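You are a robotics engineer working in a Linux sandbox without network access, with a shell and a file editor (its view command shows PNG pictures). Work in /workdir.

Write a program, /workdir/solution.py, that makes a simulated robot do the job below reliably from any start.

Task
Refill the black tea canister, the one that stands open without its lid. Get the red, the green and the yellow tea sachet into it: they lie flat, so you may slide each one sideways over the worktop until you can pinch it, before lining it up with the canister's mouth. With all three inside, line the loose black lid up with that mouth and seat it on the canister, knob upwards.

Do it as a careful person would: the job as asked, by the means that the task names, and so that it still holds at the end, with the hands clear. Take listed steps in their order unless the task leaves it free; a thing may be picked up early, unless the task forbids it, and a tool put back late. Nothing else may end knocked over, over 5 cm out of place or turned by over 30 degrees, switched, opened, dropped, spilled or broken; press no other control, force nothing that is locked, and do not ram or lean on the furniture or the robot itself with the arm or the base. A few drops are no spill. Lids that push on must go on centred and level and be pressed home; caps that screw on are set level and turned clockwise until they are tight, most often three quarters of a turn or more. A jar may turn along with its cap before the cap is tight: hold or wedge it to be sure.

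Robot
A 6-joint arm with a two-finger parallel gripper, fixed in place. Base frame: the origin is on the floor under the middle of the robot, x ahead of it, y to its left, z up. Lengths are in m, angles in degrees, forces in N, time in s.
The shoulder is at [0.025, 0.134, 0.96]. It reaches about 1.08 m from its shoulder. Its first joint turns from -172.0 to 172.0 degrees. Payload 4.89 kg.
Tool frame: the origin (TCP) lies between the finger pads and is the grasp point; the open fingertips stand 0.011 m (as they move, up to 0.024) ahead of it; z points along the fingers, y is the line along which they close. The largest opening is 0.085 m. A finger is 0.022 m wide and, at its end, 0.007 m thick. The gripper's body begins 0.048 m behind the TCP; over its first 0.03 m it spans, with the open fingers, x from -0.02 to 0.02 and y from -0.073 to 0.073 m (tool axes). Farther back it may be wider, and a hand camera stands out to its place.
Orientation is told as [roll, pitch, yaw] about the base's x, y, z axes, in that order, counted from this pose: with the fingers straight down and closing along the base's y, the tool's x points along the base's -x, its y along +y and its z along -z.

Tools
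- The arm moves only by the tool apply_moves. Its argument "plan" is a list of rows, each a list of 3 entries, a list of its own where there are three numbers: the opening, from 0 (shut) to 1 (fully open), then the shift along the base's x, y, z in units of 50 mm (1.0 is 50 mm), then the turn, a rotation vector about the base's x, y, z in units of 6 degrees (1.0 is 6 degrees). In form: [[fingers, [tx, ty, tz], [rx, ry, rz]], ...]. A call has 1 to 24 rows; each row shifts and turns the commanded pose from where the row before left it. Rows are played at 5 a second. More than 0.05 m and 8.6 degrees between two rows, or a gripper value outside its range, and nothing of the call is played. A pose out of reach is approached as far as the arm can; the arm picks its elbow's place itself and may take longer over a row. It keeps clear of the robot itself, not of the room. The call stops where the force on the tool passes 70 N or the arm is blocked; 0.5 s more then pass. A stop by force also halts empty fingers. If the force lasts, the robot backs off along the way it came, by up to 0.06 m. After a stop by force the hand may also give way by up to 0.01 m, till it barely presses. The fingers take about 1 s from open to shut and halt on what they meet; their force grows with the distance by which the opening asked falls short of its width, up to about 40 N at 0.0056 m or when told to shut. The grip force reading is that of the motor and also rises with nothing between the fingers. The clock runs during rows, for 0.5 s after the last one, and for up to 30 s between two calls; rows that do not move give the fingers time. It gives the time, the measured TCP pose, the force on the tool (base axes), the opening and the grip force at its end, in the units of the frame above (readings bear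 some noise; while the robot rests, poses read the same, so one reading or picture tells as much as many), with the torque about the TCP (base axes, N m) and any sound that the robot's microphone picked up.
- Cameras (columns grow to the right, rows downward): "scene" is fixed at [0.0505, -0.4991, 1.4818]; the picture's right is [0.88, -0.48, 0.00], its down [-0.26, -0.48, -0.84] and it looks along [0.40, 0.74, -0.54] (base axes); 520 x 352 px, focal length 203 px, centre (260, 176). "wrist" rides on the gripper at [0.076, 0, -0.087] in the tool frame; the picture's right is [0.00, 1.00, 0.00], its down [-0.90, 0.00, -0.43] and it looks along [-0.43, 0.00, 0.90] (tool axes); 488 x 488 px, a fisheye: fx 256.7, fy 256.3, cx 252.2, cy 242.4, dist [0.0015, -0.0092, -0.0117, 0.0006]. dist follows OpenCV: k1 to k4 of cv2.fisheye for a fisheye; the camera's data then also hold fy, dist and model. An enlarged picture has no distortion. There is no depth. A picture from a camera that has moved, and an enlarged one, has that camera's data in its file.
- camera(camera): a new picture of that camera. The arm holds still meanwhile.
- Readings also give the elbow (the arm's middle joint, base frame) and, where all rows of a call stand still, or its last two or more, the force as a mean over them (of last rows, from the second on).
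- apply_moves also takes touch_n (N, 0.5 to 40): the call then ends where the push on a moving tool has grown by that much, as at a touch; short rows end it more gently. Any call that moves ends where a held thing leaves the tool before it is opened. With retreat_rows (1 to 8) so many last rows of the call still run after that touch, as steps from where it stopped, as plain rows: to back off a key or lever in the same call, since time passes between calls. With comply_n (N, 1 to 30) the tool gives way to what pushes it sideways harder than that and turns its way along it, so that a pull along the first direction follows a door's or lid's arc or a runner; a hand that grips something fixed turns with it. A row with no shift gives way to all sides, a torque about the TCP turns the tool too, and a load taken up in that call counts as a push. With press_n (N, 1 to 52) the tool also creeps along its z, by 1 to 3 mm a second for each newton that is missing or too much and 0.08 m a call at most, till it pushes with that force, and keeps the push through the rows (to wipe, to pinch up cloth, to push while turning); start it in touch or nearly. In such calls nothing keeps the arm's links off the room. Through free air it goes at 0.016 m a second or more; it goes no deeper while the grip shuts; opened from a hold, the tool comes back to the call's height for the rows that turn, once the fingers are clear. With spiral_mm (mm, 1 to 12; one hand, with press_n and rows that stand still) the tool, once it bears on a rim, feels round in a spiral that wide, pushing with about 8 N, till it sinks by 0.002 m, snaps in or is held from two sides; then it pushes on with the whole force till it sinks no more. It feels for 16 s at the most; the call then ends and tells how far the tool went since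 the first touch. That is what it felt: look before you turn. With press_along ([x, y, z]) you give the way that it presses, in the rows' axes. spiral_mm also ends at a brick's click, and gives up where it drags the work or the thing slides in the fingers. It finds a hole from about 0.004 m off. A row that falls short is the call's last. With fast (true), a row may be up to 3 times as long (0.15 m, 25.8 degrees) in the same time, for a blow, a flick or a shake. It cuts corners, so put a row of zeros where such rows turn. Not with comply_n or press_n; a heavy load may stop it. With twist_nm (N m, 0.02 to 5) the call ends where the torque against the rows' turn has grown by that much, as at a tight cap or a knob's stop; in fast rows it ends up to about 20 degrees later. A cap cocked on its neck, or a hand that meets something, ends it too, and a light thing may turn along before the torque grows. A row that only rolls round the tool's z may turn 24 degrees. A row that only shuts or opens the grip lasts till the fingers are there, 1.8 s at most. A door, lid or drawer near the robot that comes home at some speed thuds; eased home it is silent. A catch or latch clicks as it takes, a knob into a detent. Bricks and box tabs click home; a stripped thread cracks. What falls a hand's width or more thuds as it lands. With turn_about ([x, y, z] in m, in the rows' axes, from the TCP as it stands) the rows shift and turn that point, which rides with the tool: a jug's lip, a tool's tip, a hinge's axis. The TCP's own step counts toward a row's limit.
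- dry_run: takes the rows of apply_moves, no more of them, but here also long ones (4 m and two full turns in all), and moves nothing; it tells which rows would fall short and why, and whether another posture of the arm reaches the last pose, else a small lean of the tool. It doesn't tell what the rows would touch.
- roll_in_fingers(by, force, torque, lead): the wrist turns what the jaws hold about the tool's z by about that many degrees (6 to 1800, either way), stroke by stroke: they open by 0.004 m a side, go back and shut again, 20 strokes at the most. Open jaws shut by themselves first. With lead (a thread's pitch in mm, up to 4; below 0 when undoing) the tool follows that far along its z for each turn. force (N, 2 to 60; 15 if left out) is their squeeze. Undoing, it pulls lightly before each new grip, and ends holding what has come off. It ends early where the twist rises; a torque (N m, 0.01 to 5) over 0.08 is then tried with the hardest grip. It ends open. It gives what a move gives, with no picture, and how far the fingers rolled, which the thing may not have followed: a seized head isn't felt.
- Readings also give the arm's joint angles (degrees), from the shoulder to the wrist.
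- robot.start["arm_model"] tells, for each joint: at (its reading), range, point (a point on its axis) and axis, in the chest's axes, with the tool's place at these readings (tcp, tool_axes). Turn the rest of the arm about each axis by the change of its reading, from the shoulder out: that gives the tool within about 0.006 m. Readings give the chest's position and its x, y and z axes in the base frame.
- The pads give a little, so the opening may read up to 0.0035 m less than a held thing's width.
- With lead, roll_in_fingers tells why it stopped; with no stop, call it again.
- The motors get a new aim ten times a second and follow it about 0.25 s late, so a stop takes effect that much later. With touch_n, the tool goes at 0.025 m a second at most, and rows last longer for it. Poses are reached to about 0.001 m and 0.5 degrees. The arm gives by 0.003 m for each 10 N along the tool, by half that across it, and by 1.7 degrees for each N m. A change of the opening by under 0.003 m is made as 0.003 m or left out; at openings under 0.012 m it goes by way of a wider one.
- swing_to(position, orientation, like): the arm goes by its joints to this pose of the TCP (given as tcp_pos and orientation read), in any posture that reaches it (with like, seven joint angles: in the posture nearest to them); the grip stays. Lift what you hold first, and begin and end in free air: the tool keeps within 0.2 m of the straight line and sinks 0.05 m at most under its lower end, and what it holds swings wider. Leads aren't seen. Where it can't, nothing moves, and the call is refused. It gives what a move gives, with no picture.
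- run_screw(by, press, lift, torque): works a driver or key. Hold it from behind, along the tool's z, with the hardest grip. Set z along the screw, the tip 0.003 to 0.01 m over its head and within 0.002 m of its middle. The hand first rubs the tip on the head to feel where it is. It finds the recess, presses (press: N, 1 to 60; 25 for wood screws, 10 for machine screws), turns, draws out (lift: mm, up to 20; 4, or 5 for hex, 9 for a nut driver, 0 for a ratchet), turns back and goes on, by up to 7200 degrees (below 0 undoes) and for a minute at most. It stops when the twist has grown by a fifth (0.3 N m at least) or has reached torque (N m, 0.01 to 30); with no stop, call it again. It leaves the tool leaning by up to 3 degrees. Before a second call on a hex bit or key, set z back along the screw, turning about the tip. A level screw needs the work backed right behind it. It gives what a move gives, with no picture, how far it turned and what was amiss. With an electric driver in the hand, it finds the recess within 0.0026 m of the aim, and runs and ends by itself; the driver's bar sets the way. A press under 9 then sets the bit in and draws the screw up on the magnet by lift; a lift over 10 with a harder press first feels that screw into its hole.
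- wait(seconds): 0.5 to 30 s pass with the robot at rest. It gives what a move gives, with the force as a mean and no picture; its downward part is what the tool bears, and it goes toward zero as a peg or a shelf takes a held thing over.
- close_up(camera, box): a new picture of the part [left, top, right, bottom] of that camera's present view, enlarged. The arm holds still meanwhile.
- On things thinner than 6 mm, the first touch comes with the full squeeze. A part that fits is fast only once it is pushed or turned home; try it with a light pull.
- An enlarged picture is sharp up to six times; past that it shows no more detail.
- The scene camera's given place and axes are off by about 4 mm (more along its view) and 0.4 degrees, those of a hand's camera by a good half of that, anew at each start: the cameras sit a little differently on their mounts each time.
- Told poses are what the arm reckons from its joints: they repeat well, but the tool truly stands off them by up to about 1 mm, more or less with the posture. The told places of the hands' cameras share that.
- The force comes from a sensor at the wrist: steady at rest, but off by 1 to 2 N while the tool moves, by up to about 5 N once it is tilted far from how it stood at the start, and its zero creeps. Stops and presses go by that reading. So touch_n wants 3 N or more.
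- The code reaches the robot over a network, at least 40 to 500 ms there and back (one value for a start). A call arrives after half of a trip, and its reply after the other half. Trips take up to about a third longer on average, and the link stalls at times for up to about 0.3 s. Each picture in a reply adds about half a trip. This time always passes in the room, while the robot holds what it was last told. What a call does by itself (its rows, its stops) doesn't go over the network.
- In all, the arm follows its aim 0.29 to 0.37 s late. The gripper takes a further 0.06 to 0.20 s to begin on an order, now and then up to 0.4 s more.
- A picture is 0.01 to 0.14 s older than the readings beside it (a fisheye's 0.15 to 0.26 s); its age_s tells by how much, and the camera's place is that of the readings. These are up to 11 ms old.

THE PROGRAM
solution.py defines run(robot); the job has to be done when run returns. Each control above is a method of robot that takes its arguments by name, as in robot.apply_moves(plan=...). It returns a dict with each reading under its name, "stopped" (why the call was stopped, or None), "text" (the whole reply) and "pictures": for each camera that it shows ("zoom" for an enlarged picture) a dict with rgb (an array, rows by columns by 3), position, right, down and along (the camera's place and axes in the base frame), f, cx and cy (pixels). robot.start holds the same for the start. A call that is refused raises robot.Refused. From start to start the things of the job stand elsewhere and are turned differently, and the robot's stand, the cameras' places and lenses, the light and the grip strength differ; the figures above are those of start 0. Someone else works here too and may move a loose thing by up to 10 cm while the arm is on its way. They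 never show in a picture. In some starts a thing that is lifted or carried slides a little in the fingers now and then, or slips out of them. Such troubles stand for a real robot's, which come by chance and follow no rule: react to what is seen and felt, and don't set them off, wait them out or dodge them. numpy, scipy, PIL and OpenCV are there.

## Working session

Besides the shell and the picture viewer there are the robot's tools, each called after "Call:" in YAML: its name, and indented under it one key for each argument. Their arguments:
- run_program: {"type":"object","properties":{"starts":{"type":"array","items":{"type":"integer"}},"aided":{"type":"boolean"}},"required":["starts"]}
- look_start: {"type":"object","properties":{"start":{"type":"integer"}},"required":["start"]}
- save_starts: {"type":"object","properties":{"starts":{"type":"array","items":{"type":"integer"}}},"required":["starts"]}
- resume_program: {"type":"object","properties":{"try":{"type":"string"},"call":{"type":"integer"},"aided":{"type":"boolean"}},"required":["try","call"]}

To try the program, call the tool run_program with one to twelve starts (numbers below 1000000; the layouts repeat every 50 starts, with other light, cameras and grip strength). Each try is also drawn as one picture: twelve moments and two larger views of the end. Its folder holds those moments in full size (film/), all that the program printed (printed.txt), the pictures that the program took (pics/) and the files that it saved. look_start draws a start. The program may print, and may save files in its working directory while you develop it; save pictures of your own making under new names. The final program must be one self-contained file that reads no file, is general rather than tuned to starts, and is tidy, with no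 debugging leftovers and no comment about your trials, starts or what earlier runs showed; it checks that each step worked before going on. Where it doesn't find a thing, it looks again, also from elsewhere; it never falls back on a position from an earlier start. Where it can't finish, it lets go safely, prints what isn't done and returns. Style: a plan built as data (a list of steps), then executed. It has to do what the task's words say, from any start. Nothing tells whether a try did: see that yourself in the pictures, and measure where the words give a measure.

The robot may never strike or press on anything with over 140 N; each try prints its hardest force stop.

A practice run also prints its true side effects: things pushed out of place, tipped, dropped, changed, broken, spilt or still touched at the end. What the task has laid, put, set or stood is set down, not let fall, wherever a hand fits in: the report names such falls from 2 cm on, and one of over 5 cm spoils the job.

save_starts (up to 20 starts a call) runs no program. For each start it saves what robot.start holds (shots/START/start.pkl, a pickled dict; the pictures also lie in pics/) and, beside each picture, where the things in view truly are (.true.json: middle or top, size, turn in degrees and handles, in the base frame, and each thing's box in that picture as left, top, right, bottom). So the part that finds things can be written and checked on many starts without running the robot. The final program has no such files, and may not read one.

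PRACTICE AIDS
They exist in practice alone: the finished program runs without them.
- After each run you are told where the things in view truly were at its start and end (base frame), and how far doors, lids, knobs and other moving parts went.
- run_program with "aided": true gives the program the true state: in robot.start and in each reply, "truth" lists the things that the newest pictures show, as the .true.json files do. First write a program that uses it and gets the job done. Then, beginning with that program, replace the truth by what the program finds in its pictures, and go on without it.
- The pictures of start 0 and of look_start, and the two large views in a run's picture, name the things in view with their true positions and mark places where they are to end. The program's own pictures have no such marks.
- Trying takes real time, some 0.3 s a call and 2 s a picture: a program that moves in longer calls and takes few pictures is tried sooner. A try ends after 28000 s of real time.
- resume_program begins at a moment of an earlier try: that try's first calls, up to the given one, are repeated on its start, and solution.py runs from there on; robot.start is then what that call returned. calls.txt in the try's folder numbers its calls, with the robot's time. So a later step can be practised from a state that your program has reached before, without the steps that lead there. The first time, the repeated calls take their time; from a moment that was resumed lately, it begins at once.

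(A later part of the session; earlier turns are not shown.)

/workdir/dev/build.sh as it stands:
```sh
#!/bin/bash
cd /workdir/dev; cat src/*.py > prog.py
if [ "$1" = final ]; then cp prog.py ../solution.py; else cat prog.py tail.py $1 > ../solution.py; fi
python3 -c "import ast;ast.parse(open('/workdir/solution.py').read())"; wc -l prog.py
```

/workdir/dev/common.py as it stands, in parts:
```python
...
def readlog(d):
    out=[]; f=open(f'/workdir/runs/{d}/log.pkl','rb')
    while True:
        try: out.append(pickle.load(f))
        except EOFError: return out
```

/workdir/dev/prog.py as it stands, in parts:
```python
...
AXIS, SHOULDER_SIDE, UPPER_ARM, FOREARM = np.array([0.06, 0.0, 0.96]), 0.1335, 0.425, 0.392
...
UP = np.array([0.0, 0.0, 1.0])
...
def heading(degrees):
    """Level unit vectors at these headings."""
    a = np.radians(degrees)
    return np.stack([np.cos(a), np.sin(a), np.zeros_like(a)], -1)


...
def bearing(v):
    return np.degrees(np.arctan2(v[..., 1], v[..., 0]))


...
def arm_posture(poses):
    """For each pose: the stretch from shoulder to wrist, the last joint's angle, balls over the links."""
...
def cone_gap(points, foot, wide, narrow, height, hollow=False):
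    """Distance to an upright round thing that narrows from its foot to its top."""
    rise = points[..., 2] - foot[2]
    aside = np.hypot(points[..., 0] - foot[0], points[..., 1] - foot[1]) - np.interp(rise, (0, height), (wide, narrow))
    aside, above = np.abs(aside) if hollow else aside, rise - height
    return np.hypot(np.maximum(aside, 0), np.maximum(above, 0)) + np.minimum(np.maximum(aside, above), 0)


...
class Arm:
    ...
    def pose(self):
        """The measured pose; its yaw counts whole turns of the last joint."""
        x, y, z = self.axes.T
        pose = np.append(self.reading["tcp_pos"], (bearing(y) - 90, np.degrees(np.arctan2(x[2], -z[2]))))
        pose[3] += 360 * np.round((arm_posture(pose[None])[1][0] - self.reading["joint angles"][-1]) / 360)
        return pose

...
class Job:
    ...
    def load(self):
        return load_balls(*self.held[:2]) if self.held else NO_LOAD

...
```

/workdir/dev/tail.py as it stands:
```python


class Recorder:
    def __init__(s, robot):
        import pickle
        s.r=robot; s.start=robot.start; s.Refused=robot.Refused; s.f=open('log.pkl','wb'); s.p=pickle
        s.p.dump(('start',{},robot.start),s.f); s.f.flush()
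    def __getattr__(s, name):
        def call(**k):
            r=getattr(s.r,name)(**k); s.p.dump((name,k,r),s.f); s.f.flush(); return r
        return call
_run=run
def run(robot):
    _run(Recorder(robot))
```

```bash
cd /workdir/dev; cat > t31.py <<'E'
from common import *
L=readlog('028_start63')
for i in (64,65,68,70,71,72,73): print(i,L[i][1].get('plan')[:9] if i in(70,71) else '', L[i][2]['text'],'\n')
E
python3 t31.py; cat pics.py; rm -f a.png; python3 pics.py 3 488 0.8 028_start63:59,61,63,66,69,33
```

```text
64  clock: 179.7
tcp_pos: [0.5658, 0.3934, 1.12]
orientation: [0.2, 35.7, 102.0]
force: [0.4, -0.8, 0.9]
moment: [0.15, 0.05, 0.0]
opening: 0.0848
grip_force: 0.0
joint angles: [37.3, 30.4, 0.0, 56.7, 69.8, 121.7, -59.7]
elbow: [0.2269, 0.1359, 1.327]
joints allow a turn about the tool's z of: [230.0, -110.0]
chest position: [-0.0, -0.0001, 0.96]
chest axes: [[1.0, 0.0, 0.0], [0.0, 1.0, 0.0], [0.0, 0.0, 1.0]] 

65  clock: 182.8
tcp_pos: [0.7854, 0.3672, 1.1195]
orientation: [-0.2, 45.1, 119.8]
force: [1.0, -0.9, 1.4]
mean force: [1.34, -0.72, 1.37]
moment: [0.2, 0.19, -0.02]
opening: 0.0848
grip_force: 0.0
joint angles: [29.5, 49.2, 0.0, 33.2, 83.0, 135.1, -90.7]
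elbow: [0.3371, 0.1639, 1.2381]
joints allow a turn about the tool's z of: [260.0, -80.0]
chest position: [-0.0, -0.0001, 0.96]
chest axes: [[1.0, 0.0, 0.0], [0.0, 1.0, 0.0], [0.0, 0.0, 1.0]] 

68  clock: 196.4
tcp_pos: [0.7869, 0.3702, 0.9899]
orientation: [-0.2, 45.1, 119.8]
force: [1.0, -1.1, 0.8]
mean force: [0.96, -1.09, 1.08]
moment: [0.21, 0.16, 0.0]
opening: 0.0
grip_force: 15.2
joint angles: [29.6, 50.4, 0.0, 50.0, 100.9, 135.1, -90.5]
elbow: [0.3409, 0.1681, 1.2309]
joints allow a turn about the tool's z of: [260.0, -80.0]
chest position: [-0.0, -0.0001, 0.96]
chest axes: [[1.0, 0.0, 0.0], [0.0, 1.0, 0.0], [0.0, 0.0, 1.0]] 

70 [[0.0, [-0.027855446154985142, -0.02713001576778118, -0.5996993199664225], [0.0027090515312148482, 0.028723230525354294, 0.009742519019312414]], [0.0, [0.0, 0.0, 0.0], [0.0, 0.0, 0.0]], [0.0, [0.0, 0.0, 0.0], [0.0, 0.0, 0.0]]] clock: 203.6
tcp_pos: [0.7856, 0.3684, 0.9597]
orientation: [0.3, 44.7, 120.1]
force: [0.9, -0.9, 1.4]
mean force: [0.9, -0.97, 1.45]
moment: [0.22, 0.16, -0.01]
opening: 0.0
grip_force: 15.5
joint angles: [29.5, 51.3, 0.0, 52.6, 104.2, 134.7, -90.7]
elbow: [0.345, 0.1688, 1.2259]
joints allow a turn about the tool's z of: [260.0, -80.0]
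chest position: [-0.0, -0.0001, 0.96]
chest axes: [[1.0, 0.0, 0.0], [0.0, 1.0, 0.0], [0.0, 0.0, 1.0]] 

71 [[0.0, [-0.00030924102583096413, 0.0014783307053700678, -0.0792832199944038], [0.010500446106582982, -0.03495836251968631, 0.003099354960652344]], [0.0, [-0.00030924102583096413, 0.0014783307053689576, -0.0792832199944038], [-0.007213471628162019, -0.004150734283195963, 0.0030838716142810754]], [0.0, [-0.0003092410258287437, 0.0014783307053700678, -0.0792832199944038], [-0.007212130804352997, -0.004153063601834773, 0.0030838716142754627]], [0.0, [-0.00030924102583096413, 0.0014783307053700678, -0.0792832199944038], [-0.007210789228380126, -0.004155392487344916, 0.00308387161427508]], [0.0, [-0.00030924102583096413, 0.0014783307053689576, -0.0792832199944038], [-0.007209446900381322, -0.004157720939481841, 0.0030838716142813625]], [0.0, [-0.00030924102583096413, 0.0014783307053700678, -0.0792832199944038], [-0.00720810382049285, -0.004160048958000383, 0.0030838716142749605]], [0.0, [0.0, 0.0, 0.0], [0.0, 0.0, 0.0]], [0.0, [0.0, 0.0, 0.0], [0.0, 0.0, 0.0]]] clock: 205.9
tcp_pos: [0.7866, 0.3693, 0.944]
orientation: [-1.1, 45.1, 119.2]
force: [0.9, -1.2, 1.2]
mean force: [0.99, -1.24, 1.31]
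moment: [0.23, 0.17, 0.02]
opening: 0.0
grip_force: 15.2
joint angles: [29.6, 51.9, 0.0, 54.3, 107.4, 135.1, -90.5]
elbow: [0.3478, 0.171, 1.2221]
joints allow a turn about the tool's z of: [260.0, -80.0]
the forearm leant on something, up to 35 N
chest position: [-0.0004, -0.0003, 0.96]
chest axes: [[1.0, 0.0, 0.0004], [0.0, 1.0, 0.0002], [-0.0004, -0.0002, 1.0]]
hardest press of base, trunk or arm so far: 35 N 

72  clock: 207.8
tcp_pos: [0.7858, 0.3687, 0.9658]
orientation: [1.1, 45.2, 121.1]
force: [0.6, -1.1, 0.7]
mean force: [0.5, -0.95, 0.79]
moment: [0.18, 0.1, 0.02]
opening: 0.0
grip_force: 15.6
joint angles: [29.6, 51.3, 0.0, 51.9, 103.2, 135.2, -91.1]
elbow: [0.3452, 0.1697, 1.226]
joints allow a turn about the tool's z of: [260.0, -80.0]
the forearm leant on something, up to 35 N
chest position: [-0.0, -0.0001, 0.96]
chest axes: [[1.0, 0.0, 0.0], [0.0, 1.0, 0.0], [0.0, 0.0, 1.0]]
hardest press of base, trunk or arm so far: 35 N 

73  clock: 209.1
tcp_pos: [0.786, 0.3695, 0.9742]
orientation: [0.0, 45.2, 119.9]
force: [0.9, -0.8, 0.8]
mean force: [0.86, -0.99, 0.86]
moment: [0.16, 0.12, -0.02]
opening: 0.0
grip_force: 15.5
joint angles: [29.6, 51.0, 0.0, 51.2, 102.4, 135.2, -90.3]
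elbow: [0.3439, 0.169, 1.2271]
joints allow a turn about the tool's z of: [260.0, -80.0]
chest position: [-0.0, -0.0001, 0.96]
chest axes: [[1.0, 0.0, 0.0], [0.0, 1.0, 0.0], [0.0, 0.0, 1.0]]
hardest press of base, trunk or arm so far: 35 N 

"""pics.py cols size gamma run:idx,idx ..."""
import sys
from common import *
cols,size,gam=int(sys.argv[1]),int(sys.argv[2]),float(sys.argv[3]); ims=[]
for a in sys.argv[4:]:
    d,ix=a.split(':'); L=readlog(d); P=[i for i,l in enumerate(L) if l[0] in('camera','close_up')]
    for i in (P if ix=='all' else P[int(ix[:-1]):] if ix.endswith('+') else [min(P,key=lambda j:abs(j-int(x))) for x in ix.split(',')]):
        im=list(L[i][2]['pictures'].values())[0]['rgb'][...,::-1]; im=cv2.resize(im,(size,size),interpolation=cv2.INTER_AREA if size<488 else cv2.INTER_CUBIC)
        im=(255*(im/255.)**gam).astype(np.uint8).copy(); cv2.putText(im,f'{d[9:]}:{i}',(3,14),0,0.5,(0,255,255),1); ims.append(im)
while len(ims)%cols: ims.append(np.zeros_like(ims[0]))
cv2.imwrite('a.png',np.vstack([np.hstack(ims[i:i+cols]) for i in range(0,len(ims),cols)]))
```

View /workdir/dev/a.png

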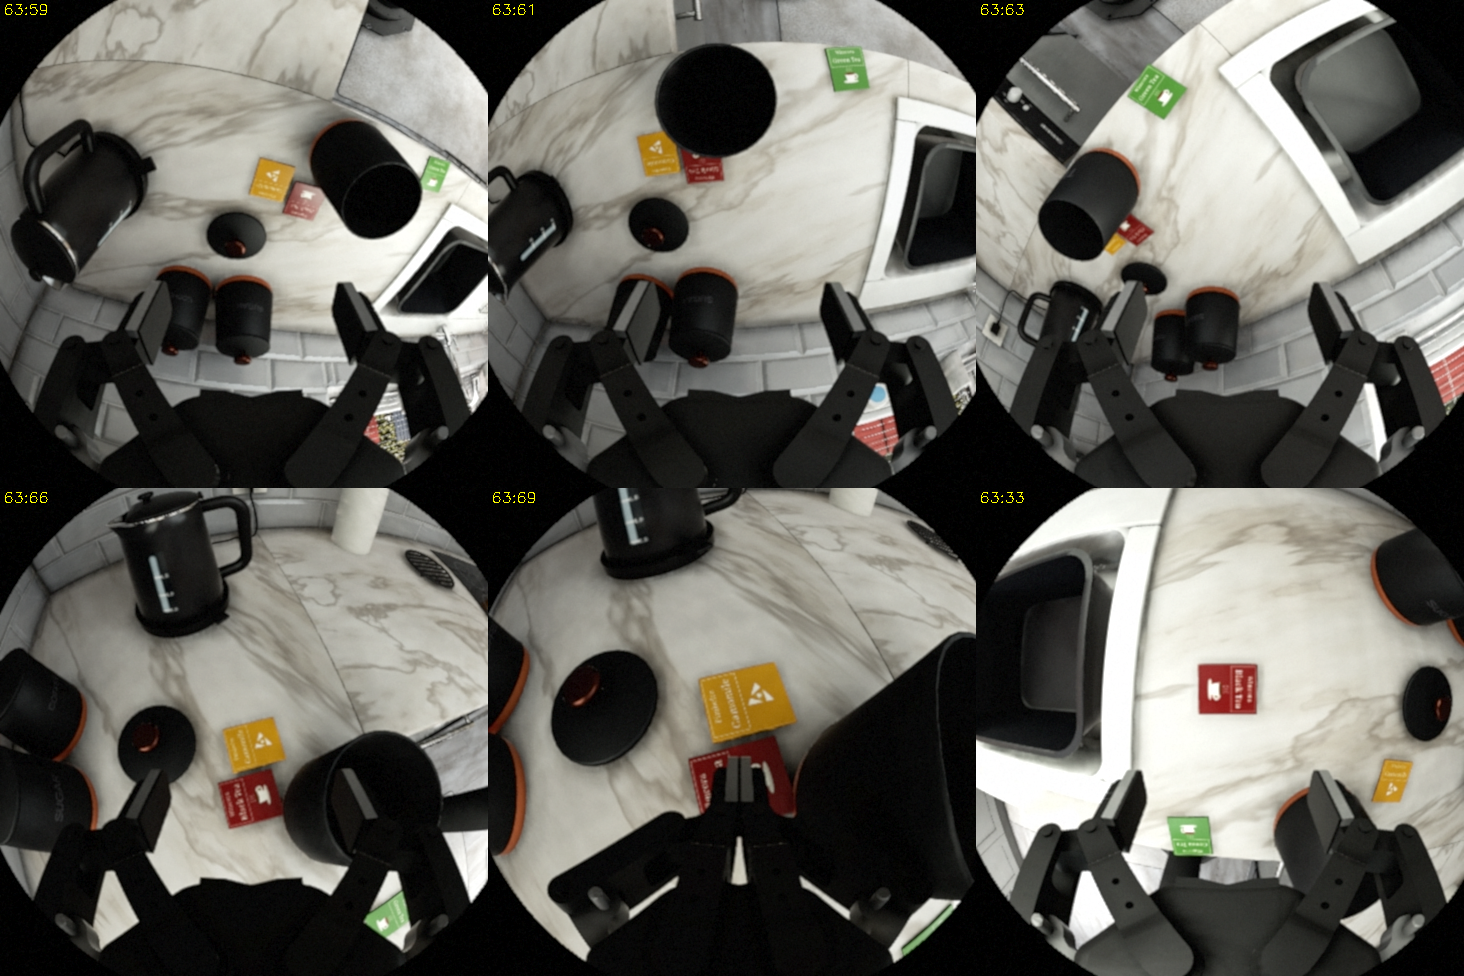

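```bash
cd /workdir/dev; cat > t32.py <<'E'
from common import *
import prog as P
np.set_printoptions(precision=4,suppress=True)
L=readlog('028_start63')
print(json.dumps(L[0][2]['arm_model'])[:1500])
for i in (70,71):
    r=L[i][2]; pose=np.array([*r['tcp_pos'],r['orientation'][2],r['orientation'][1]])
    s,roll,links=P.arm_posture(pose[None])
    print(pose,s,roll); print(links[0])
    foot=np.array([0.688,0.319,0.91])
    print(P.cone_gap(links[0],foot,0.0685,0.0586,0.145))
for i,l in enumerate(L):
    if 'leant' in l[2].get('text',''): print(i,[x for x in l[2]['text'].split('\n') if 'leant' in x])
import os
for d in sorted(os.listdir('../runs')):
    try: L=readlog(d)
    except Exception as e: continue
    x=[(i,[x for x in l[2]['text'].split('\n') if 'leant' in x]) for i,l in enumerate(L) if 'leant' in l[2].get('text','')]
    y=[(i,[x for x in l[2]['text'].split('\n') if 'out of reach' in x][0][:150]) for i,l in enumerate(L) if 'out of reach' in l[2].get('text','')]
    if x or y: print(d,x[:3],y[:2])
E
python3 t32.py
```

```text
{"at": [-42.83, -19.61, 0.0, 81.22, 61.64, 90.02, -42.75], "range": [[-170.0, 170.0], [-95.0, 112.0], [0.0, 0.0], [2.0, 164.0], [-66.0, 273.0], [-170.0, 170.0], [-175.0, 175.0]], "point": [[0.06, 0.0, 0.0], [0.1538, 0.1012, 0.0], [0.1538, 0.1012, 0.0], [-0.0398, 0.1021, 0.4004], [0.2131, -0.1324, 0.5867], [0.2994, -0.0393, 0.5867], [0.3728, -0.1073, 0.4867]], "axis": [[0.0, 0.0, 1.0], [0.6799, 0.7333, 0.0], [0.0, 0.0, 0.0], [0.6799, 0.7333, 0.0], [-0.6799, -0.7333, 0.0], [-0.7333, 0.6799, -0.0003], [0.0, -0.0005, -1.0]], "slides": [false, false, false, false, false, false, false], "tcp": [0.3728, -0.1074, 0.3447], "tool_axes": [[-1.0, 0.0014, 0.0], [0.0014, 1.0, -0.0005], [0.0, -0.0005, -1.0]]}
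[  0.7856   0.3684   0.9597 120.1     44.7   ] [0.7317] [-90.8393]
[[0.6567 0.491  1.1312]
 [0.6135 0.4666 1.1307]
 [0.5874 0.4518 1.1304]
 [0.6455 0.41   1.1307]
 [0.6792 0.3504 1.1307]
 [0.694  0.3243 1.1307]
 [0.6296 0.3223 1.145 ]
 [0.5799 0.2942 1.1593]
 [0.5138 0.2568 1.1785]]
[0.139  0.1308 0.1317 0.0865 0.0757 0.0757 0.09   0.1167 0.1767]
[  0.7866   0.3693   0.944  119.2     45.1   ] [0.7324] [-89.4214]
[[0.6595 0.4942 1.1152]
 [0.6163 0.4697 1.1155]
 [0.5902 0.4549 1.1157]
 [0.6484 0.4132 1.1155]
 [0.6823 0.3536 1.1155]
 [0.6971 0.3275 1.1155]
 [0.6329 0.3256 1.131 ]
 [0.5836 0.2975 1.1464]
 [0.5178 0.2602 1.167 ]]
[0.1333 0.124  0.1246 0.0746 0.0605 0.0605 0.076  0.1032 0.1652]
71 ['the forearm leant on something, up to 35 N']
72 ['the forearm leant on something, up to 35 N']
90 ['the forearm leant on something, up to 37 N']
91 ['the forearm leant on something, up to 37 N']
109 ['the forearm leant on something, up to 32 N']
110 ['the forearm leant on something, up to 32 N']
128 ['the forearm leant on something, up to 31 N']
129 ['the forearm leant on something, up to 31 N']
147 ['the forearm leant on something, up to 32 N']
148 ['the forearm leant on something, up to 32 N']
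166 ['the forearm leant on something, up to 32 N']
167 ['the forearm leant on something, up to 31 N']
185 ['the forearm leant on something, up to 23 N']
186 ['the forearm leant on something, up to 39 N']
187 ['the forearm leant on something, up to 41 N']
198 ['the forearm leant on something, up to 27 N']
199 ['the forearm leant on something, up to 26 N']
010_start29 [] [(6, 'out of reach, approached as far as the arm can: row 14 (row 14: joint 3 at its end (1 is at the shoulder); short by 0.01 m and 3.0 degrees)')]
013_start29 [] [(5, 'out of reach, approached as far as the arm can: row 20 (row 20: joint 3 at its end (1 is at the shoulder); short by 0.011 m and 3.0 degrees)'), (6, 'out of reach, approached as far as the arm can: row 1 (row 1: joint 3 at its end (1 is at the shoulder); short by 0.01 m and 3.0 degrees)')]
024_start33 [] [(152, 'out of reach, approached as far as the arm can: row 1 (row 1: joint 3 at its end (1 is at the shoulder); short by 0.004 m and 1.0 degrees)')]
028_start60 [] [(1, "out of reach, approached as far as the arm can: row 5 (row 5: the arm would meet the robot's body; short by 0.02 m and 1.0 degrees)"), (2, "out of reach, approached as far as the arm can: row 1 (row 1: the arm would meet the robot's body; short by 0.035 m and 2.0 degrees)")]
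028_start63 [(71, ['the forearm leant on something, up to 35 N']), (72, ['the forearm leant on something, up to 35 N']), (90, ['the forearm leant on something, up to 37 N'])] []
```

View /workdir/runs/028_start63/film.png

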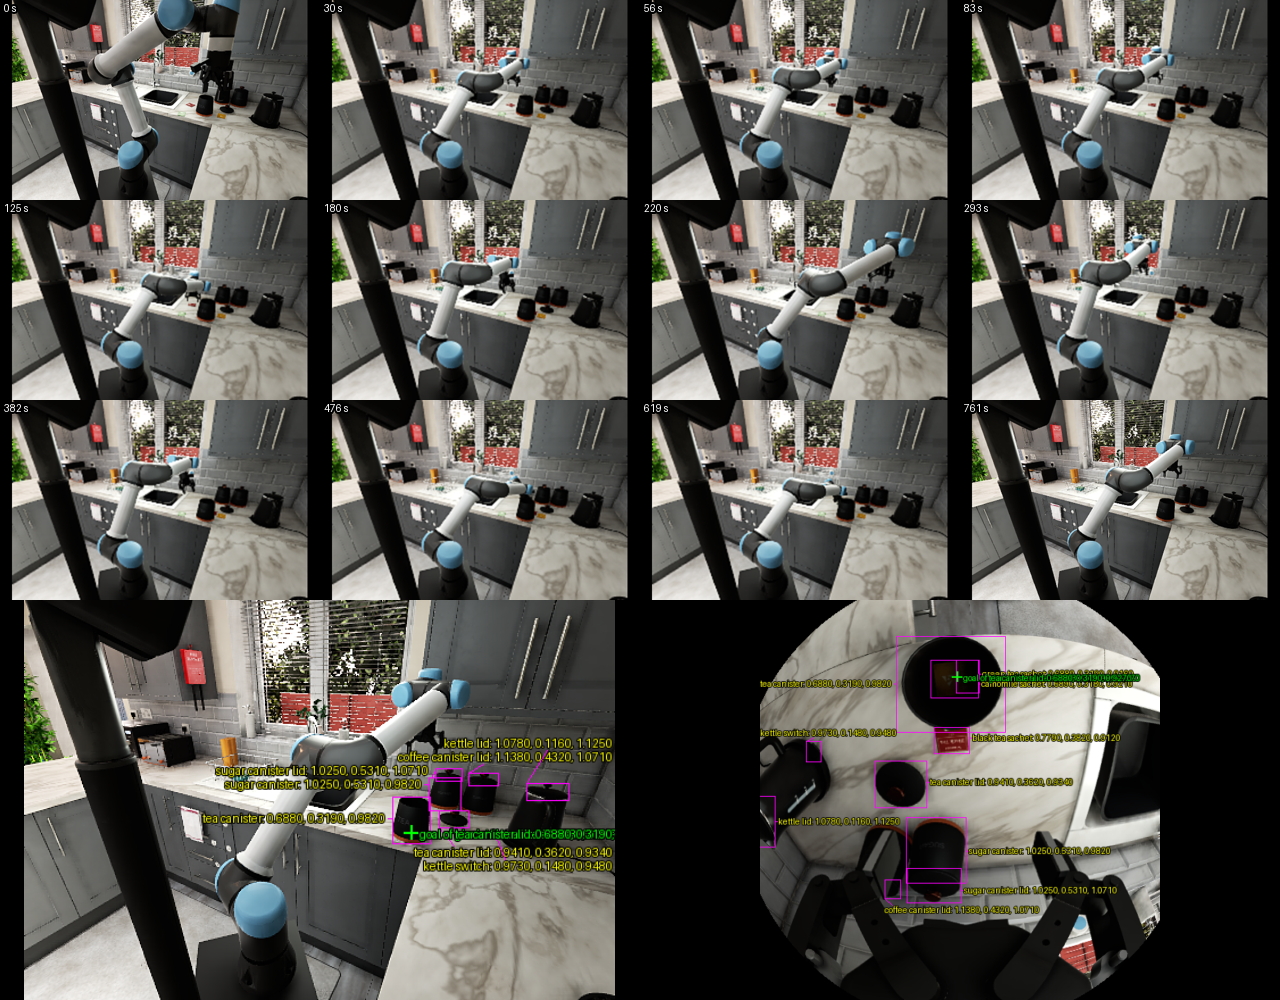

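```bash
cd /workdir/dev; cat > t33.py <<'E'
from common import *
import prog as P, os
L=readlog('028_start63'); print({k:(v if k not in('text','pictures') else '') for k,v in L[71][2].items()})
out=[]
for n in sorted(map(int,os.listdir('../shots'))):
    s=pickle.load(open(f'../shots/{n}/start.pkl','rb')); out.append((n,s))
for d in sorted(os.listdir('../runs')):
    if d.startswith('028'): out.append((int(d.split('start')[1]),readlog(d)[0][2]))
for n,s in out:
    p=np.array(s['tcp_pos']); print(n,p,s['orientation'],'r=%.3f b=%.0f'%(np.hypot(p[0]-.06,p[1]),np.degrees(np.arctan2(p[1],p[0]-.06))),np.round(s['pictures']['scene']['position'],2))
E
python3 t33.py
```

```text
{'stopped': None, 'text': '', 'clock': 205.9, 'tcp_pos': [0.7866, 0.3693, 0.944], 'orientation': [-1.1, 45.1, 119.2], 'force': [0.9, -1.2, 1.2], 'mean force': [0.99, -1.24, 1.31], 'moment': [0.23, 0.17, 0.02], 'opening': 0.0, 'grip_force': 15.2, 'joint angles': [29.6, 51.9, 0.0, 54.3, 107.4, 135.1, -90.5], 'elbow': [0.3478, 0.171, 1.2221], "joints allow a turn about the tool's z of": [260.0, -80.0], 'the forearm leant on something, up to 35 N': '', 'chest position': [-0.0004, -0.0003, 0.96], 'chest axes': [[1.0, 0.0, 0.0004], [0.0, 1.0, 0.0002], [-0.0004, -0.0002, 1.0]], 'hardest press of base, trunk or arm so far': '35 N', 'pictures': ''}
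0 [0.3278 0.2082 1.342 ] [0.0, -0.1, 0.0] r=0.339 b=38 [ 0.05 -0.5   1.48]
1 [0.2437 0.381  1.2821] [0.1, 0.0, -0.1] r=0.423 b=64 [ 0.05 -0.5   1.48]
2 [0.1878 0.4354 1.2453] [-0.1, 0.0, 0.2] r=0.454 b=74 [0.4  0.65 1.64]
3 [0.3596 0.1454 1.3331] [0.0, 0.0, 0.0] r=0.333 b=26 [ 0.05 -0.5   1.48]
4 [ 0.4242 -0.1053  1.2454] [0.0, 0.1, -0.1] r=0.379 b=-16 [0.05 0.65 1.64]
5 [3.8820e-01 3.0000e-04 1.3441e+00] [0.0, 0.0, 0.0] r=0.328 b=0 [0.22 0.5  1.48]
6 [0.3551 0.1555 1.3415] [0.0, -0.2, 0.2] r=0.334 b=28 [0.05 0.5  1.48]
7 [0.332  0.2018 1.3213] [0.0, 0.1, 0.0] r=0.339 b=37 [0.4  0.5  1.64]
8 [0.2936 0.2535 1.3562] [0.0, 0.0, 0.1] r=0.345 b=47 [0.05 0.5  1.64]
9 [0.3846 0.0549 1.3626] [0.0, -0.1, 0.0] r=0.329 b=10 [ 0.4  -0.5   1.48]
10 [0.352  0.3174 1.2724] [-0.1, 0.0, 0.0] r=0.431 b=47 [0.4  0.65 1.64]
11 [0.2863 0.2616 1.3062] [0.0, 0.0, 0.0] r=0.346 b=49 [0.05 0.5  1.48]
12 [0.2826 0.2656 1.3275] [0.0, 0.0, 0.0] r=0.347 b=50 [0.05 0.65 1.64]
13 [0.3431 0.1816 1.3614] [0.0, 0.0, 0.0] r=0.336 b=33 [ 0.05 -0.5   1.48]
14 [0.307  0.2374 1.2991] [0.1, -0.1, 0.0] r=0.343 b=44 [0.22 0.5  1.48]
15 [0.2968 0.2496 1.3497] [0.2, 0.0, 0.0] r=0.344 b=47 [0.05 0.5  1.48]
16 [ 0.3831 -0.0633  1.297 ] [-0.1, 0.0, 0.2] r=0.329 b=-11 [0.05 0.5  1.64]
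17 [0.3987 0.1783 1.3229] [0.0, -0.2, 0.1] r=0.383 b=28 [0.05 0.5  1.48]
18 [0.1335 0.3646 1.295 ] [0.0, 0.0, 0.0] r=0.372 b=79 [0.05 0.5  1.48]
19 [0.3787 0.2273 1.3151] [0.0, 0.0, 0.1] r=0.391 b=35 [0.22 0.65 1.48]
20 [0.3644 0.1334 1.3228] [0.0, 0.0, 0.0] r=0.332 b=24 [0.05 0.5  1.48]
21 [0.1072 0.373  1.3073] [0.0, 0.0, 0.0] r=0.376 b=83 [0.22 0.5  1.64]
22 [ 0.3858 -0.0421  1.3514] [0.0, -0.1, 0.0] r=0.329 b=-7 [0.05 0.65 1.64]
23 [0.2541 0.2933 1.3156] [0.0, 0.0, 0.1] r=0.352 b=57 [0.05 0.5  1.64]
24 [0.2482 0.4318 1.2463] [0.0, 0.0, 0.1] r=0.471 b=66 [ 0.4  -0.5   1.48]
25 [0.1265 0.3668 1.3125] [0.0, 0.0, 0.0] r=0.373 b=80 [0.05 0.5  1.48]
26 [ 0.4607 -0.1132  1.2457] [0.0, 0.0, 0.0] r=0.416 b=-16 [0.05 0.65 1.64]
27 [0.4077 0.2201 1.2824] [0.1, -0.1, 0.0] r=0.412 b=32 [0.22 0.65 1.64]
28 [0.1042 0.3741 1.3003] [0.1, 0.0, -0.1] r=0.377 b=83 [0.4  0.65 1.64]
29 [0.2796 0.2688 1.3348] [0.0, 0.0, 0.0] r=0.347 b=51 [0.05 0.65 1.64]
30 [0.4043 0.1879 1.2756] [0.1, -0.2, 0.0] r=0.392 b=29 [0.22 0.65 1.48]
31 [0.4696 0.0657 1.2707] [-0.1, 0.0, 0.0] r=0.415 b=9 [0.22 0.65 1.64]
32 [0.3792 0.0837 1.3512] [0.1, 0.0, 0.0] r=0.330 b=15 [0.4  0.65 1.48]
33 [ 0.3812 -0.0735  1.2955] [0.0, -0.1, 0.0] r=0.330 b=-13 [0.22 0.5  1.48]
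34 [0.1614 0.353  1.3032] [0.0, 0.0, 0.0] r=0.367 b=74 [0.05 0.5  1.64]
51 [ 0.3826 -0.0617  1.344 ] [0.0, 0.0, 0.1] r=0.328 b=-11 [ 0.05 -0.5   1.48]
53 [ 0.4573 -0.0514  1.2788] [0.0, -0.1, 0.1] r=0.401 b=-7 [ 0.05 -0.5   1.48]
56 [0.2033 0.3302 1.3154] [0.0, 0.0, 0.0] r=0.360 b=67 [ 0.05 -0.65  1.48]
58 [0.2536 0.2936 1.3237] [0.0, 0.0, 0.1] r=0.352 b=57 [0.05 0.65 1.48]
60 [0.1022 0.3738 1.337 ] [0.0, 0.0, -0.1] r=0.376 b=84 [0.4  0.65 1.64]
63 [ 0.3727 -0.1074  1.3047] [0.0, 0.0, -0.1] r=0.331 b=-19 [ 0.05 -0.5   1.48]
69 [0.3878 0.0055 1.2923] [0.0, 0.0, 0.0] r=0.328 b=1 [0.22 0.5  1.48]
72 [0.4733 0.0361 1.2463] [0.0, -0.1, 0.1] r=0.415 b=5 [0.4  0.5  1.64]
77 [0.4601 0.1136 1.2457] [0.0, 0.0, 0.1] r=0.416 b=16 [0.22 0.65 1.48]
79 [0.4276 0.1945 1.2461] [0.0, -0.1, 0.0] r=0.416 b=28 [0.22 0.65 1.64]
81 [0.3589 0.1476 1.2936] [-0.1, -0.2, 0.1] r=0.333 b=26 [0.22 0.65 1.48]
84 [0.4712 0.0692 1.2459] [0.0, 0.0, 0.0] r=0.417 b=10 [ 0.05 -0.5   1.48]
```

```bash
cd /workdir/dev; rm -f a.png; python3 - <<'E'
from common import *
ims=[]
for d in ('028_start60','028_start63','028_start56','028_start72'):
    s=readlog(d)[0][2]; im=s['pictures']['scene']['rgb'][...,::-1]; im=(255*(im/255.)**0.7).astype(np.uint8); ims.append(cv2.resize(im,None,fx=1.4,fy=1.4,interpolation=cv2.INTER_CUBIC))
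cv2.imwrite('a.png',np.vstack([np.hstack(ims[:2]),np.hstack(ims[2:])]))
import os
for d in sorted(os.listdir('../runs')):
    if d[:3]<'020': continue
    try: L=readlog(d)
    except Exception: continue
    if L[0][2]['clock']>0: continue
    j=np.array([l[2]['joint angles'] for l in L if 'joint angles' in l[2]])
    i=j[:,1].argmin()
    if L[0][2]['joint angles'][0]>45 or j[1:,1].min()<-12: print(d,L[0][2]['tcp_pos'],L[0][2]['joint angles'][:4],'->',L[1][2]['tcp_pos'],L[1][2]['joint angles'][:4],np.round(L[0][2]['pictures']['scene']['position'],2))
E
```

```text
023_start10 [0.352, 0.3174, 1.2724] [29.3, -7.9, 0.0, 78.0] -> [0.3618, 0.204, 1.2736] [12.5, -16.7, 0.0, 84.4] [0.4  0.65 1.64]
023_start24 [0.2482, 0.4318, 1.2463] [49.9, -3.6, 0.0, 78.2] -> [0.2782, 0.2823, 1.2733] [30.3, -18.0, 0.0, 85.4] [ 0.4  -0.5   1.48]
024_start12 [0.2826, 0.2656, 1.3275] [27.3, -15.9, 0.0, 75.1] -> [0.3564, 0.2037, 1.2735] [12.6, -17.6, 0.0, 85.1] [0.05 0.65 1.64]
025_start1 [0.2437, 0.381, 1.2821] [45.8, -8.6, 0.0, 77.1] -> [0.4272, 0.2747, 1.2728] [19.8, -4.1, 0.0, 74.5] [ 0.05 -0.5   1.48]
025_start21 [0.1072, 0.373, 1.3073] [61.9, -13.5, 0.0, 76.8] -> [0.4206, 0.2068, 1.2734] [11.0, -9.9, 0.0, 79.4] [0.22 0.5  1.64]
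025_start5 [0.3882, 0.0003, 1.3441] [-24.0, -17.1, 0.0, 73.0] -> [0.3938, 0.163, 1.2731] [4.9, -16.0, 0.0, 84.0] [0.22 0.5  1.48]
026_start21 [0.1072, 0.373, 1.3073] [61.9, -13.5, 0.0, 76.8] -> [0.4203, 0.2066, 1.2731] [11.0, -10.0, 0.0, 79.5] [0.22 0.5  1.64]
026_start5 [0.3882, 0.0003, 1.3441] [-24.0, -17.1, 0.0, 73.0] -> [0.3938, 0.1628, 1.2734] [4.9, -16.0, 0.0, 84.1] [0.22 0.5  1.48]
027_start1 [0.2437, 0.381, 1.2821] [45.8, -8.6, 0.0, 77.1] -> [0.4267, 0.2746, 1.2729] [19.9, -4.2, 0.0, 74.7] [ 0.05 -0.5   1.48]
027_start12 [0.2826, 0.2656, 1.3275] [27.3, -15.9, 0.0, 75.1] -> [0.3563, 0.2037, 1.2732] [12.6, -17.7, 0.0, 85.1] [0.05 0.65 1.64]
027_start5 [0.3882, 0.0003, 1.3441] [-24.0, -17.1, 0.0, 73.0] -> [0.3938, 0.1628, 1.2734] [4.9, -16.0, 0.0, 84.1] [0.22 0.5  1.48]
028_start60 [0.1022, 0.3738, 1.337] [62.6, -11.4, 0.0, 70.4] -> [0.1793, 0.3211, 1.3174] [46.5, -17.2, 0.0, 77.6] [0.4  0.65 1.64]
028_start72 [0.4733, 0.0361, 1.2463] [-13.9, -11.3, 0.0, 84.8] -> [0.4013, 0.1632, 1.2737] [4.8, -15.0, 0.0, 83.3] [0.4  0.5  1.64]
```

View /workdir/dev/a.png

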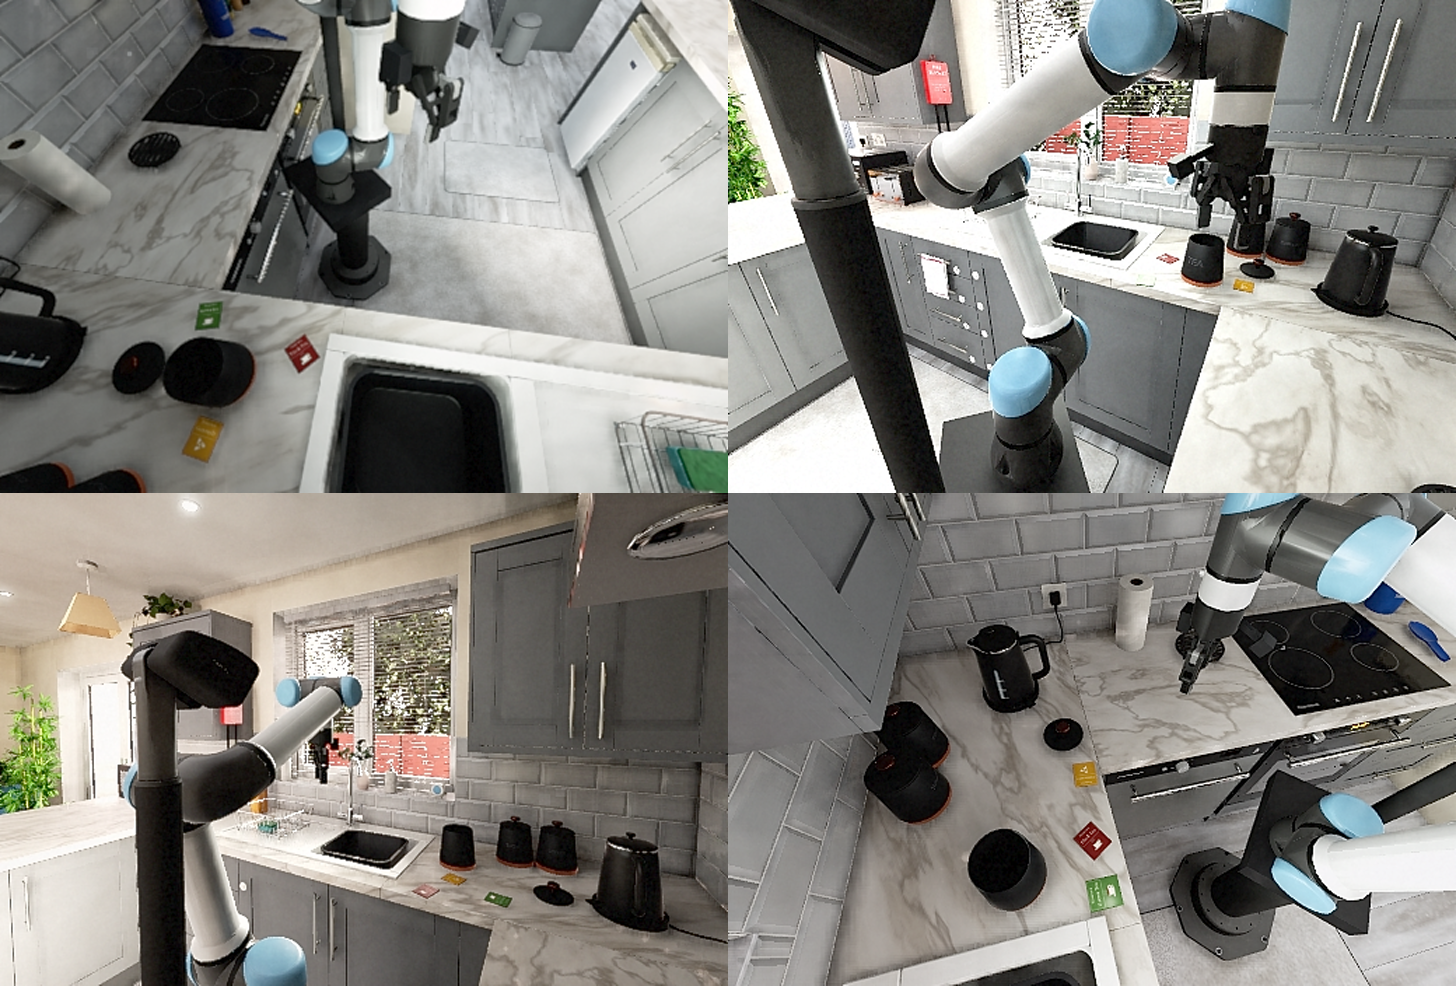

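```bash
cd /workdir/dev; cat > exp7.py <<'E'

def run(robot):
    import pickle, re
    here=np.array(robot.start['tcp_pos']); out=[]
    for b in range(-20,101,10):
        for z in (1.2,1.34):
            pts=[AXIS*(1,1,0)+0.5*heading(bearing(here-AXIS))+z*UP]
            pts+=[AXIS*(1,1,0)+0.55*heading((b+bearing(here-AXIS))/2)+z*UP]
            pts+=[AXIS*(1,1,0)+r*heading(b)+z*UP for r in np.arange(0.45,0.23,-0.01)][:22]
            rows=[];p=here
            for q in pts: rows.append([1.0,[float(v) for v in (q-p)/0.05],[0,0,0]]); p=q
            t=robot.dry_run(plan=rows)['text']
            out.append((b,z,pts,t))
    pickle.dump(out,open('dry.pkl','wb')); print(out[10][3]); print(out[15][3])
E
./build.sh exp7.py
```

```text
1265 prog.py
```

Call:
run_program:
  starts: [60]
  aided: true

```text
start 60: the program ran to its end; ended at 5 s after 26 calls; force stops 0; side effects: none; picture: runs/029_start60/film.png
truly, at the start (base frame, m): black tea sachet middle [0.465, 0.47, 0.912], turned -179.0 degrees; tea canister middle [0.632, 0.4, 0.982], turned -45.0 degrees; green tea sachet middle [0.611, 0.242, 0.912], turned 149.0 degrees; camomile sachet middle [0.724, 0.489, 0.912], turned 129.0 degrees; tea canister lid middle [0.79, 0.262, 0.934], turned -67.0 degrees
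truly, at the end (base frame, m): black tea sachet middle [0.465, 0.47, 0.912], turned -179.0 degrees; tea canister middle [0.632, 0.4, 0.982], turned -45.0 degrees; green tea sachet middle [0.611, 0.242, 0.912], turned 149.0 degrees; camomile sachet middle [0.724, 0.489, 0.912], turned 129.0 degrees; tea canister lid middle [0.79, 0.262, 0.934], turned -67.0 degrees
every row is in reach
every row is in reach
```

```bash
cd /workdir/dev; python3 - <<'E'
import pickle
for b,z,pts,t in pickle.load(open('../runs/029_start60/dry.pkl','rb')): print(b,z,t[:400])
E
```

```text
-20 1.2 every row is in reach
-20 1.34 every row is in reach
-10 1.2 every row is in reach
-10 1.34 every row is in reach
0 1.2 every row is in reach
0 1.34 every row is in reach
10 1.2 every row is in reach
10 1.34 every row is in reach
20 1.2 every row is in reach
20 1.34 every row is in reach
30 1.2 every row is in reach
30 1.34 every row is in reach
40 1.2 every row is in reach
40 1.34 every row is in reach
50 1.2 every row is in reach
50 1.34 every row is in reach
60 1.2 would fall short: row 12, 13, 14, 15, 16, 17, 18, 19, 20, 21, 22, 23, 24 (row 12: the arm would meet the robot's body; short by 0.009 m and 0.0 degrees; another posture of the arm reaches the last pose)
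60 1.34 every row is in reach
70 1.2 would fall short: row 10, 11, 12, 13, 14, 15, 16, 17, 18, 19, 20, 21, 22, 23, 24 (row 10: the arm would meet the robot's body; short by 0.009 m and 0.0 degrees; no clear posture reaches the last pose from here; it does with the tool turned by [0.0, 15.0, 0.0] degrees about the base axes)
70 1.34 would fall short: row 16, 17, 18, 19, 20, 21, 22, 23, 24 (row 16: the arm would meet the robot's body; short by 0.009 m and 0.0 degrees; no clear posture reaches the last pose from here; it does with the tool turned by [-11.0, 11.0, 0.0] degrees about the base axes)
80 1.2 would fall short: row 10, 11, 12, 13, 14, 15, 16, 17, 18, 19, 20, 21, 22, 23, 24 (row 10: the arm would meet the robot's body; short by 0.012 m and 0.0 degrees; no clear posture reaches the last pose from here; it does with the tool turned by [11.0, 11.0, 0.0] degrees about the base axes)
80 1.34 would fall short: row 15, 16, 17, 18, 19, 20, 21, 22, 23, 24 (row 15: the arm would meet the robot's body; short by 0.007 m and 0.0 degrees; no clear posture reaches the last pose from here; it does with the tool turned by [11.0, 11.0, 0.0] degrees about the base axes)
90 1.2 would fall short: row 10, 11, 12, 13, 14, 15, 16, 17, 18, 19, 20, 21, 22, 23, 24 (row 10: the arm would meet the robot's body; short by 0.011 m and 0.0 degrees; another posture of the arm reaches the last pose)
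90 1.34 would fall short: row 15, 16, 17, 18, 19, 20, 21, 22, 23, 24 (row 15: the arm would meet the robot's body; short by 0.006 m and 0.0 degrees; another posture of the arm reaches the last pose)
100 1.2 would fall short: row 7, 8, 9, 10, 11, 12, 13, 14, 15, 16, 17, 18, 19, 20, 21, 22, 23, 24 (row 7: the arm would meet the robot's body; short by 0.009 m and 0.0 degrees; another posture of the arm reaches the last pose)
100 1.34 would fall short: row 13, 14, 15, 16, 17, 18, 19, 20, 21, 22, 23, 24 (row 13: the arm would meet the robot's body; short by 0.011 m and 0.0 degrees; another posture of the arm reaches the last pose)
```

```bash
cd /workdir/dev; cat > t34.py <<'E'
import pickle,re,numpy as np, prog as P
np.set_printoptions(precision=3,suppress=True)
def elbow(p):
    pose=np.array([[*p,0,0]]); s,r,l=P.arm_posture(pose); knee=l[0,4]; e=knee+2*(l[0,8]-knee)
    c=pose[0,:3]+0.242*P.UP; span=np.hypot(c[0]-.06,c[1]); j1=P.bearing(c-P.AXIS)-np.degrees(np.arcsin(.1335/span))
    j2=np.degrees(np.arctan2((e-P.AXIS)@P.heading(j1),e[2]-.96))
    return e,round(float(j1),1),round(float(j2),1)
for b,z,pts,t in pickle.load(open('../runs/029_start60/dry.pkl','rb')):
    m=re.search(r'\(row (\d+)',t)
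    if m: k=int(m.group(1))-1; print(b,z,'last ok',elbow(pts[k-1]),'fail',elbow(pts[k]))
    else: print(b,z,'ok to',elbow(pts[-1]))
print(elbow((0.1793,0.3211,1.3174)),elbow((0.21,0.30,1.31)),elbow((0.195,0.31,1.313)))
E
python3 t34.py
```

```text
-20 1.2 ok to (array([-0.095,  0.212,  1.294]), -53.8, -38.3)
-20 1.34 ok to (array([-0.06 ,  0.164,  1.333]), -53.8, -28.6)
-10 1.2 ok to (array([-0.13 ,  0.182,  1.294]), -43.8, -38.3)
-10 1.34 ok to (array([-0.087,  0.141,  1.333]), -43.8, -28.6)
0 1.2 ok to (array([-0.159,  0.146,  1.294]), -33.8, -38.3)
0 1.34 ok to (array([-0.109,  0.113,  1.333]), -33.8, -28.6)
10 1.2 ok to (array([-0.181,  0.106,  1.294]), -23.8, -38.3)
10 1.34 ok to (array([-0.126,  0.082,  1.333]), -23.8, -28.6)
20 1.2 ok to (array([-0.196,  0.063,  1.294]), -13.8, -38.3)
20 1.34 ok to (array([-0.137,  0.048,  1.333]), -13.8, -28.6)
30 1.2 ok to (array([-0.203,  0.017,  1.294]), -3.8, -38.3)
30 1.34 ok to (array([-0.143,  0.013,  1.333]), -3.8, -28.6)
40 1.2 ok to (array([-0.202, -0.028,  1.294]), 6.2, -38.3)
40 1.34 ok to (array([-0.142, -0.022,  1.333]), 6.2, -28.6)
50 1.2 ok to (array([-0.193, -0.073,  1.294]), 16.2, -38.3)
50 1.34 ok to (array([-0.135, -0.057,  1.333]), 16.2, -28.6)
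60 1.2 last ok (array([-0.048, -0.087,  1.362]), 38.9, -19.0) fail (array([-0.057, -0.092,  1.358]), 38.2, -20.4)
60 1.34 ok to (array([-0.122, -0.09 ,  1.333]), 26.2, -28.6)
70 1.2 last ok (array([-0.016, -0.091,  1.368]), 50.0, -16.2) fail (array([-0.023, -0.097,  1.365]), 49.4, -17.6)
70 1.34 last ok (array([-0.027, -0.09 ,  1.366]), 46.1, -17.1) fail (array([-0.034, -0.095,  1.363]), 45.3, -18.4)
80 1.2 last ok (array([ 0.001, -0.102,  1.368]), 60.0, -16.2) fail (array([-0.005, -0.11 ,  1.365]), 59.4, -17.6)
80 1.34 last ok (array([-0.003, -0.097,  1.369]), 56.9, -15.8) fail (array([-0.01 , -0.104,  1.366]), 56.1, -17.1)
90 1.2 last ok (array([ 0.02 , -0.111,  1.368]), 70.0, -16.2) fail (array([ 0.015, -0.12 ,  1.365]), 69.4, -17.6)
90 1.34 last ok (array([ 0.014, -0.107,  1.369]), 66.9, -15.8) fail (array([ 0.009, -0.114,  1.366]), 66.1, -17.1)
100 1.2 last ok (array([ 0.047, -0.087,  1.376]), 81.5, -11.9) fail (array([ 0.045, -0.097,  1.374]), 81.0, -13.3)
100 1.34 last ok (array([ 0.04 , -0.095,  1.374]), 78.2, -13.3) fail (array([ 0.037, -0.104,  1.371]), 77.6, -14.5)
(array([-0.026, -0.091,  1.366]), 46.7, -17.1) (array([-0.044, -0.087,  1.363]), 40.0, -18.6) (array([-0.036, -0.09 ,  1.364]), 43.2, -18.0)
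```

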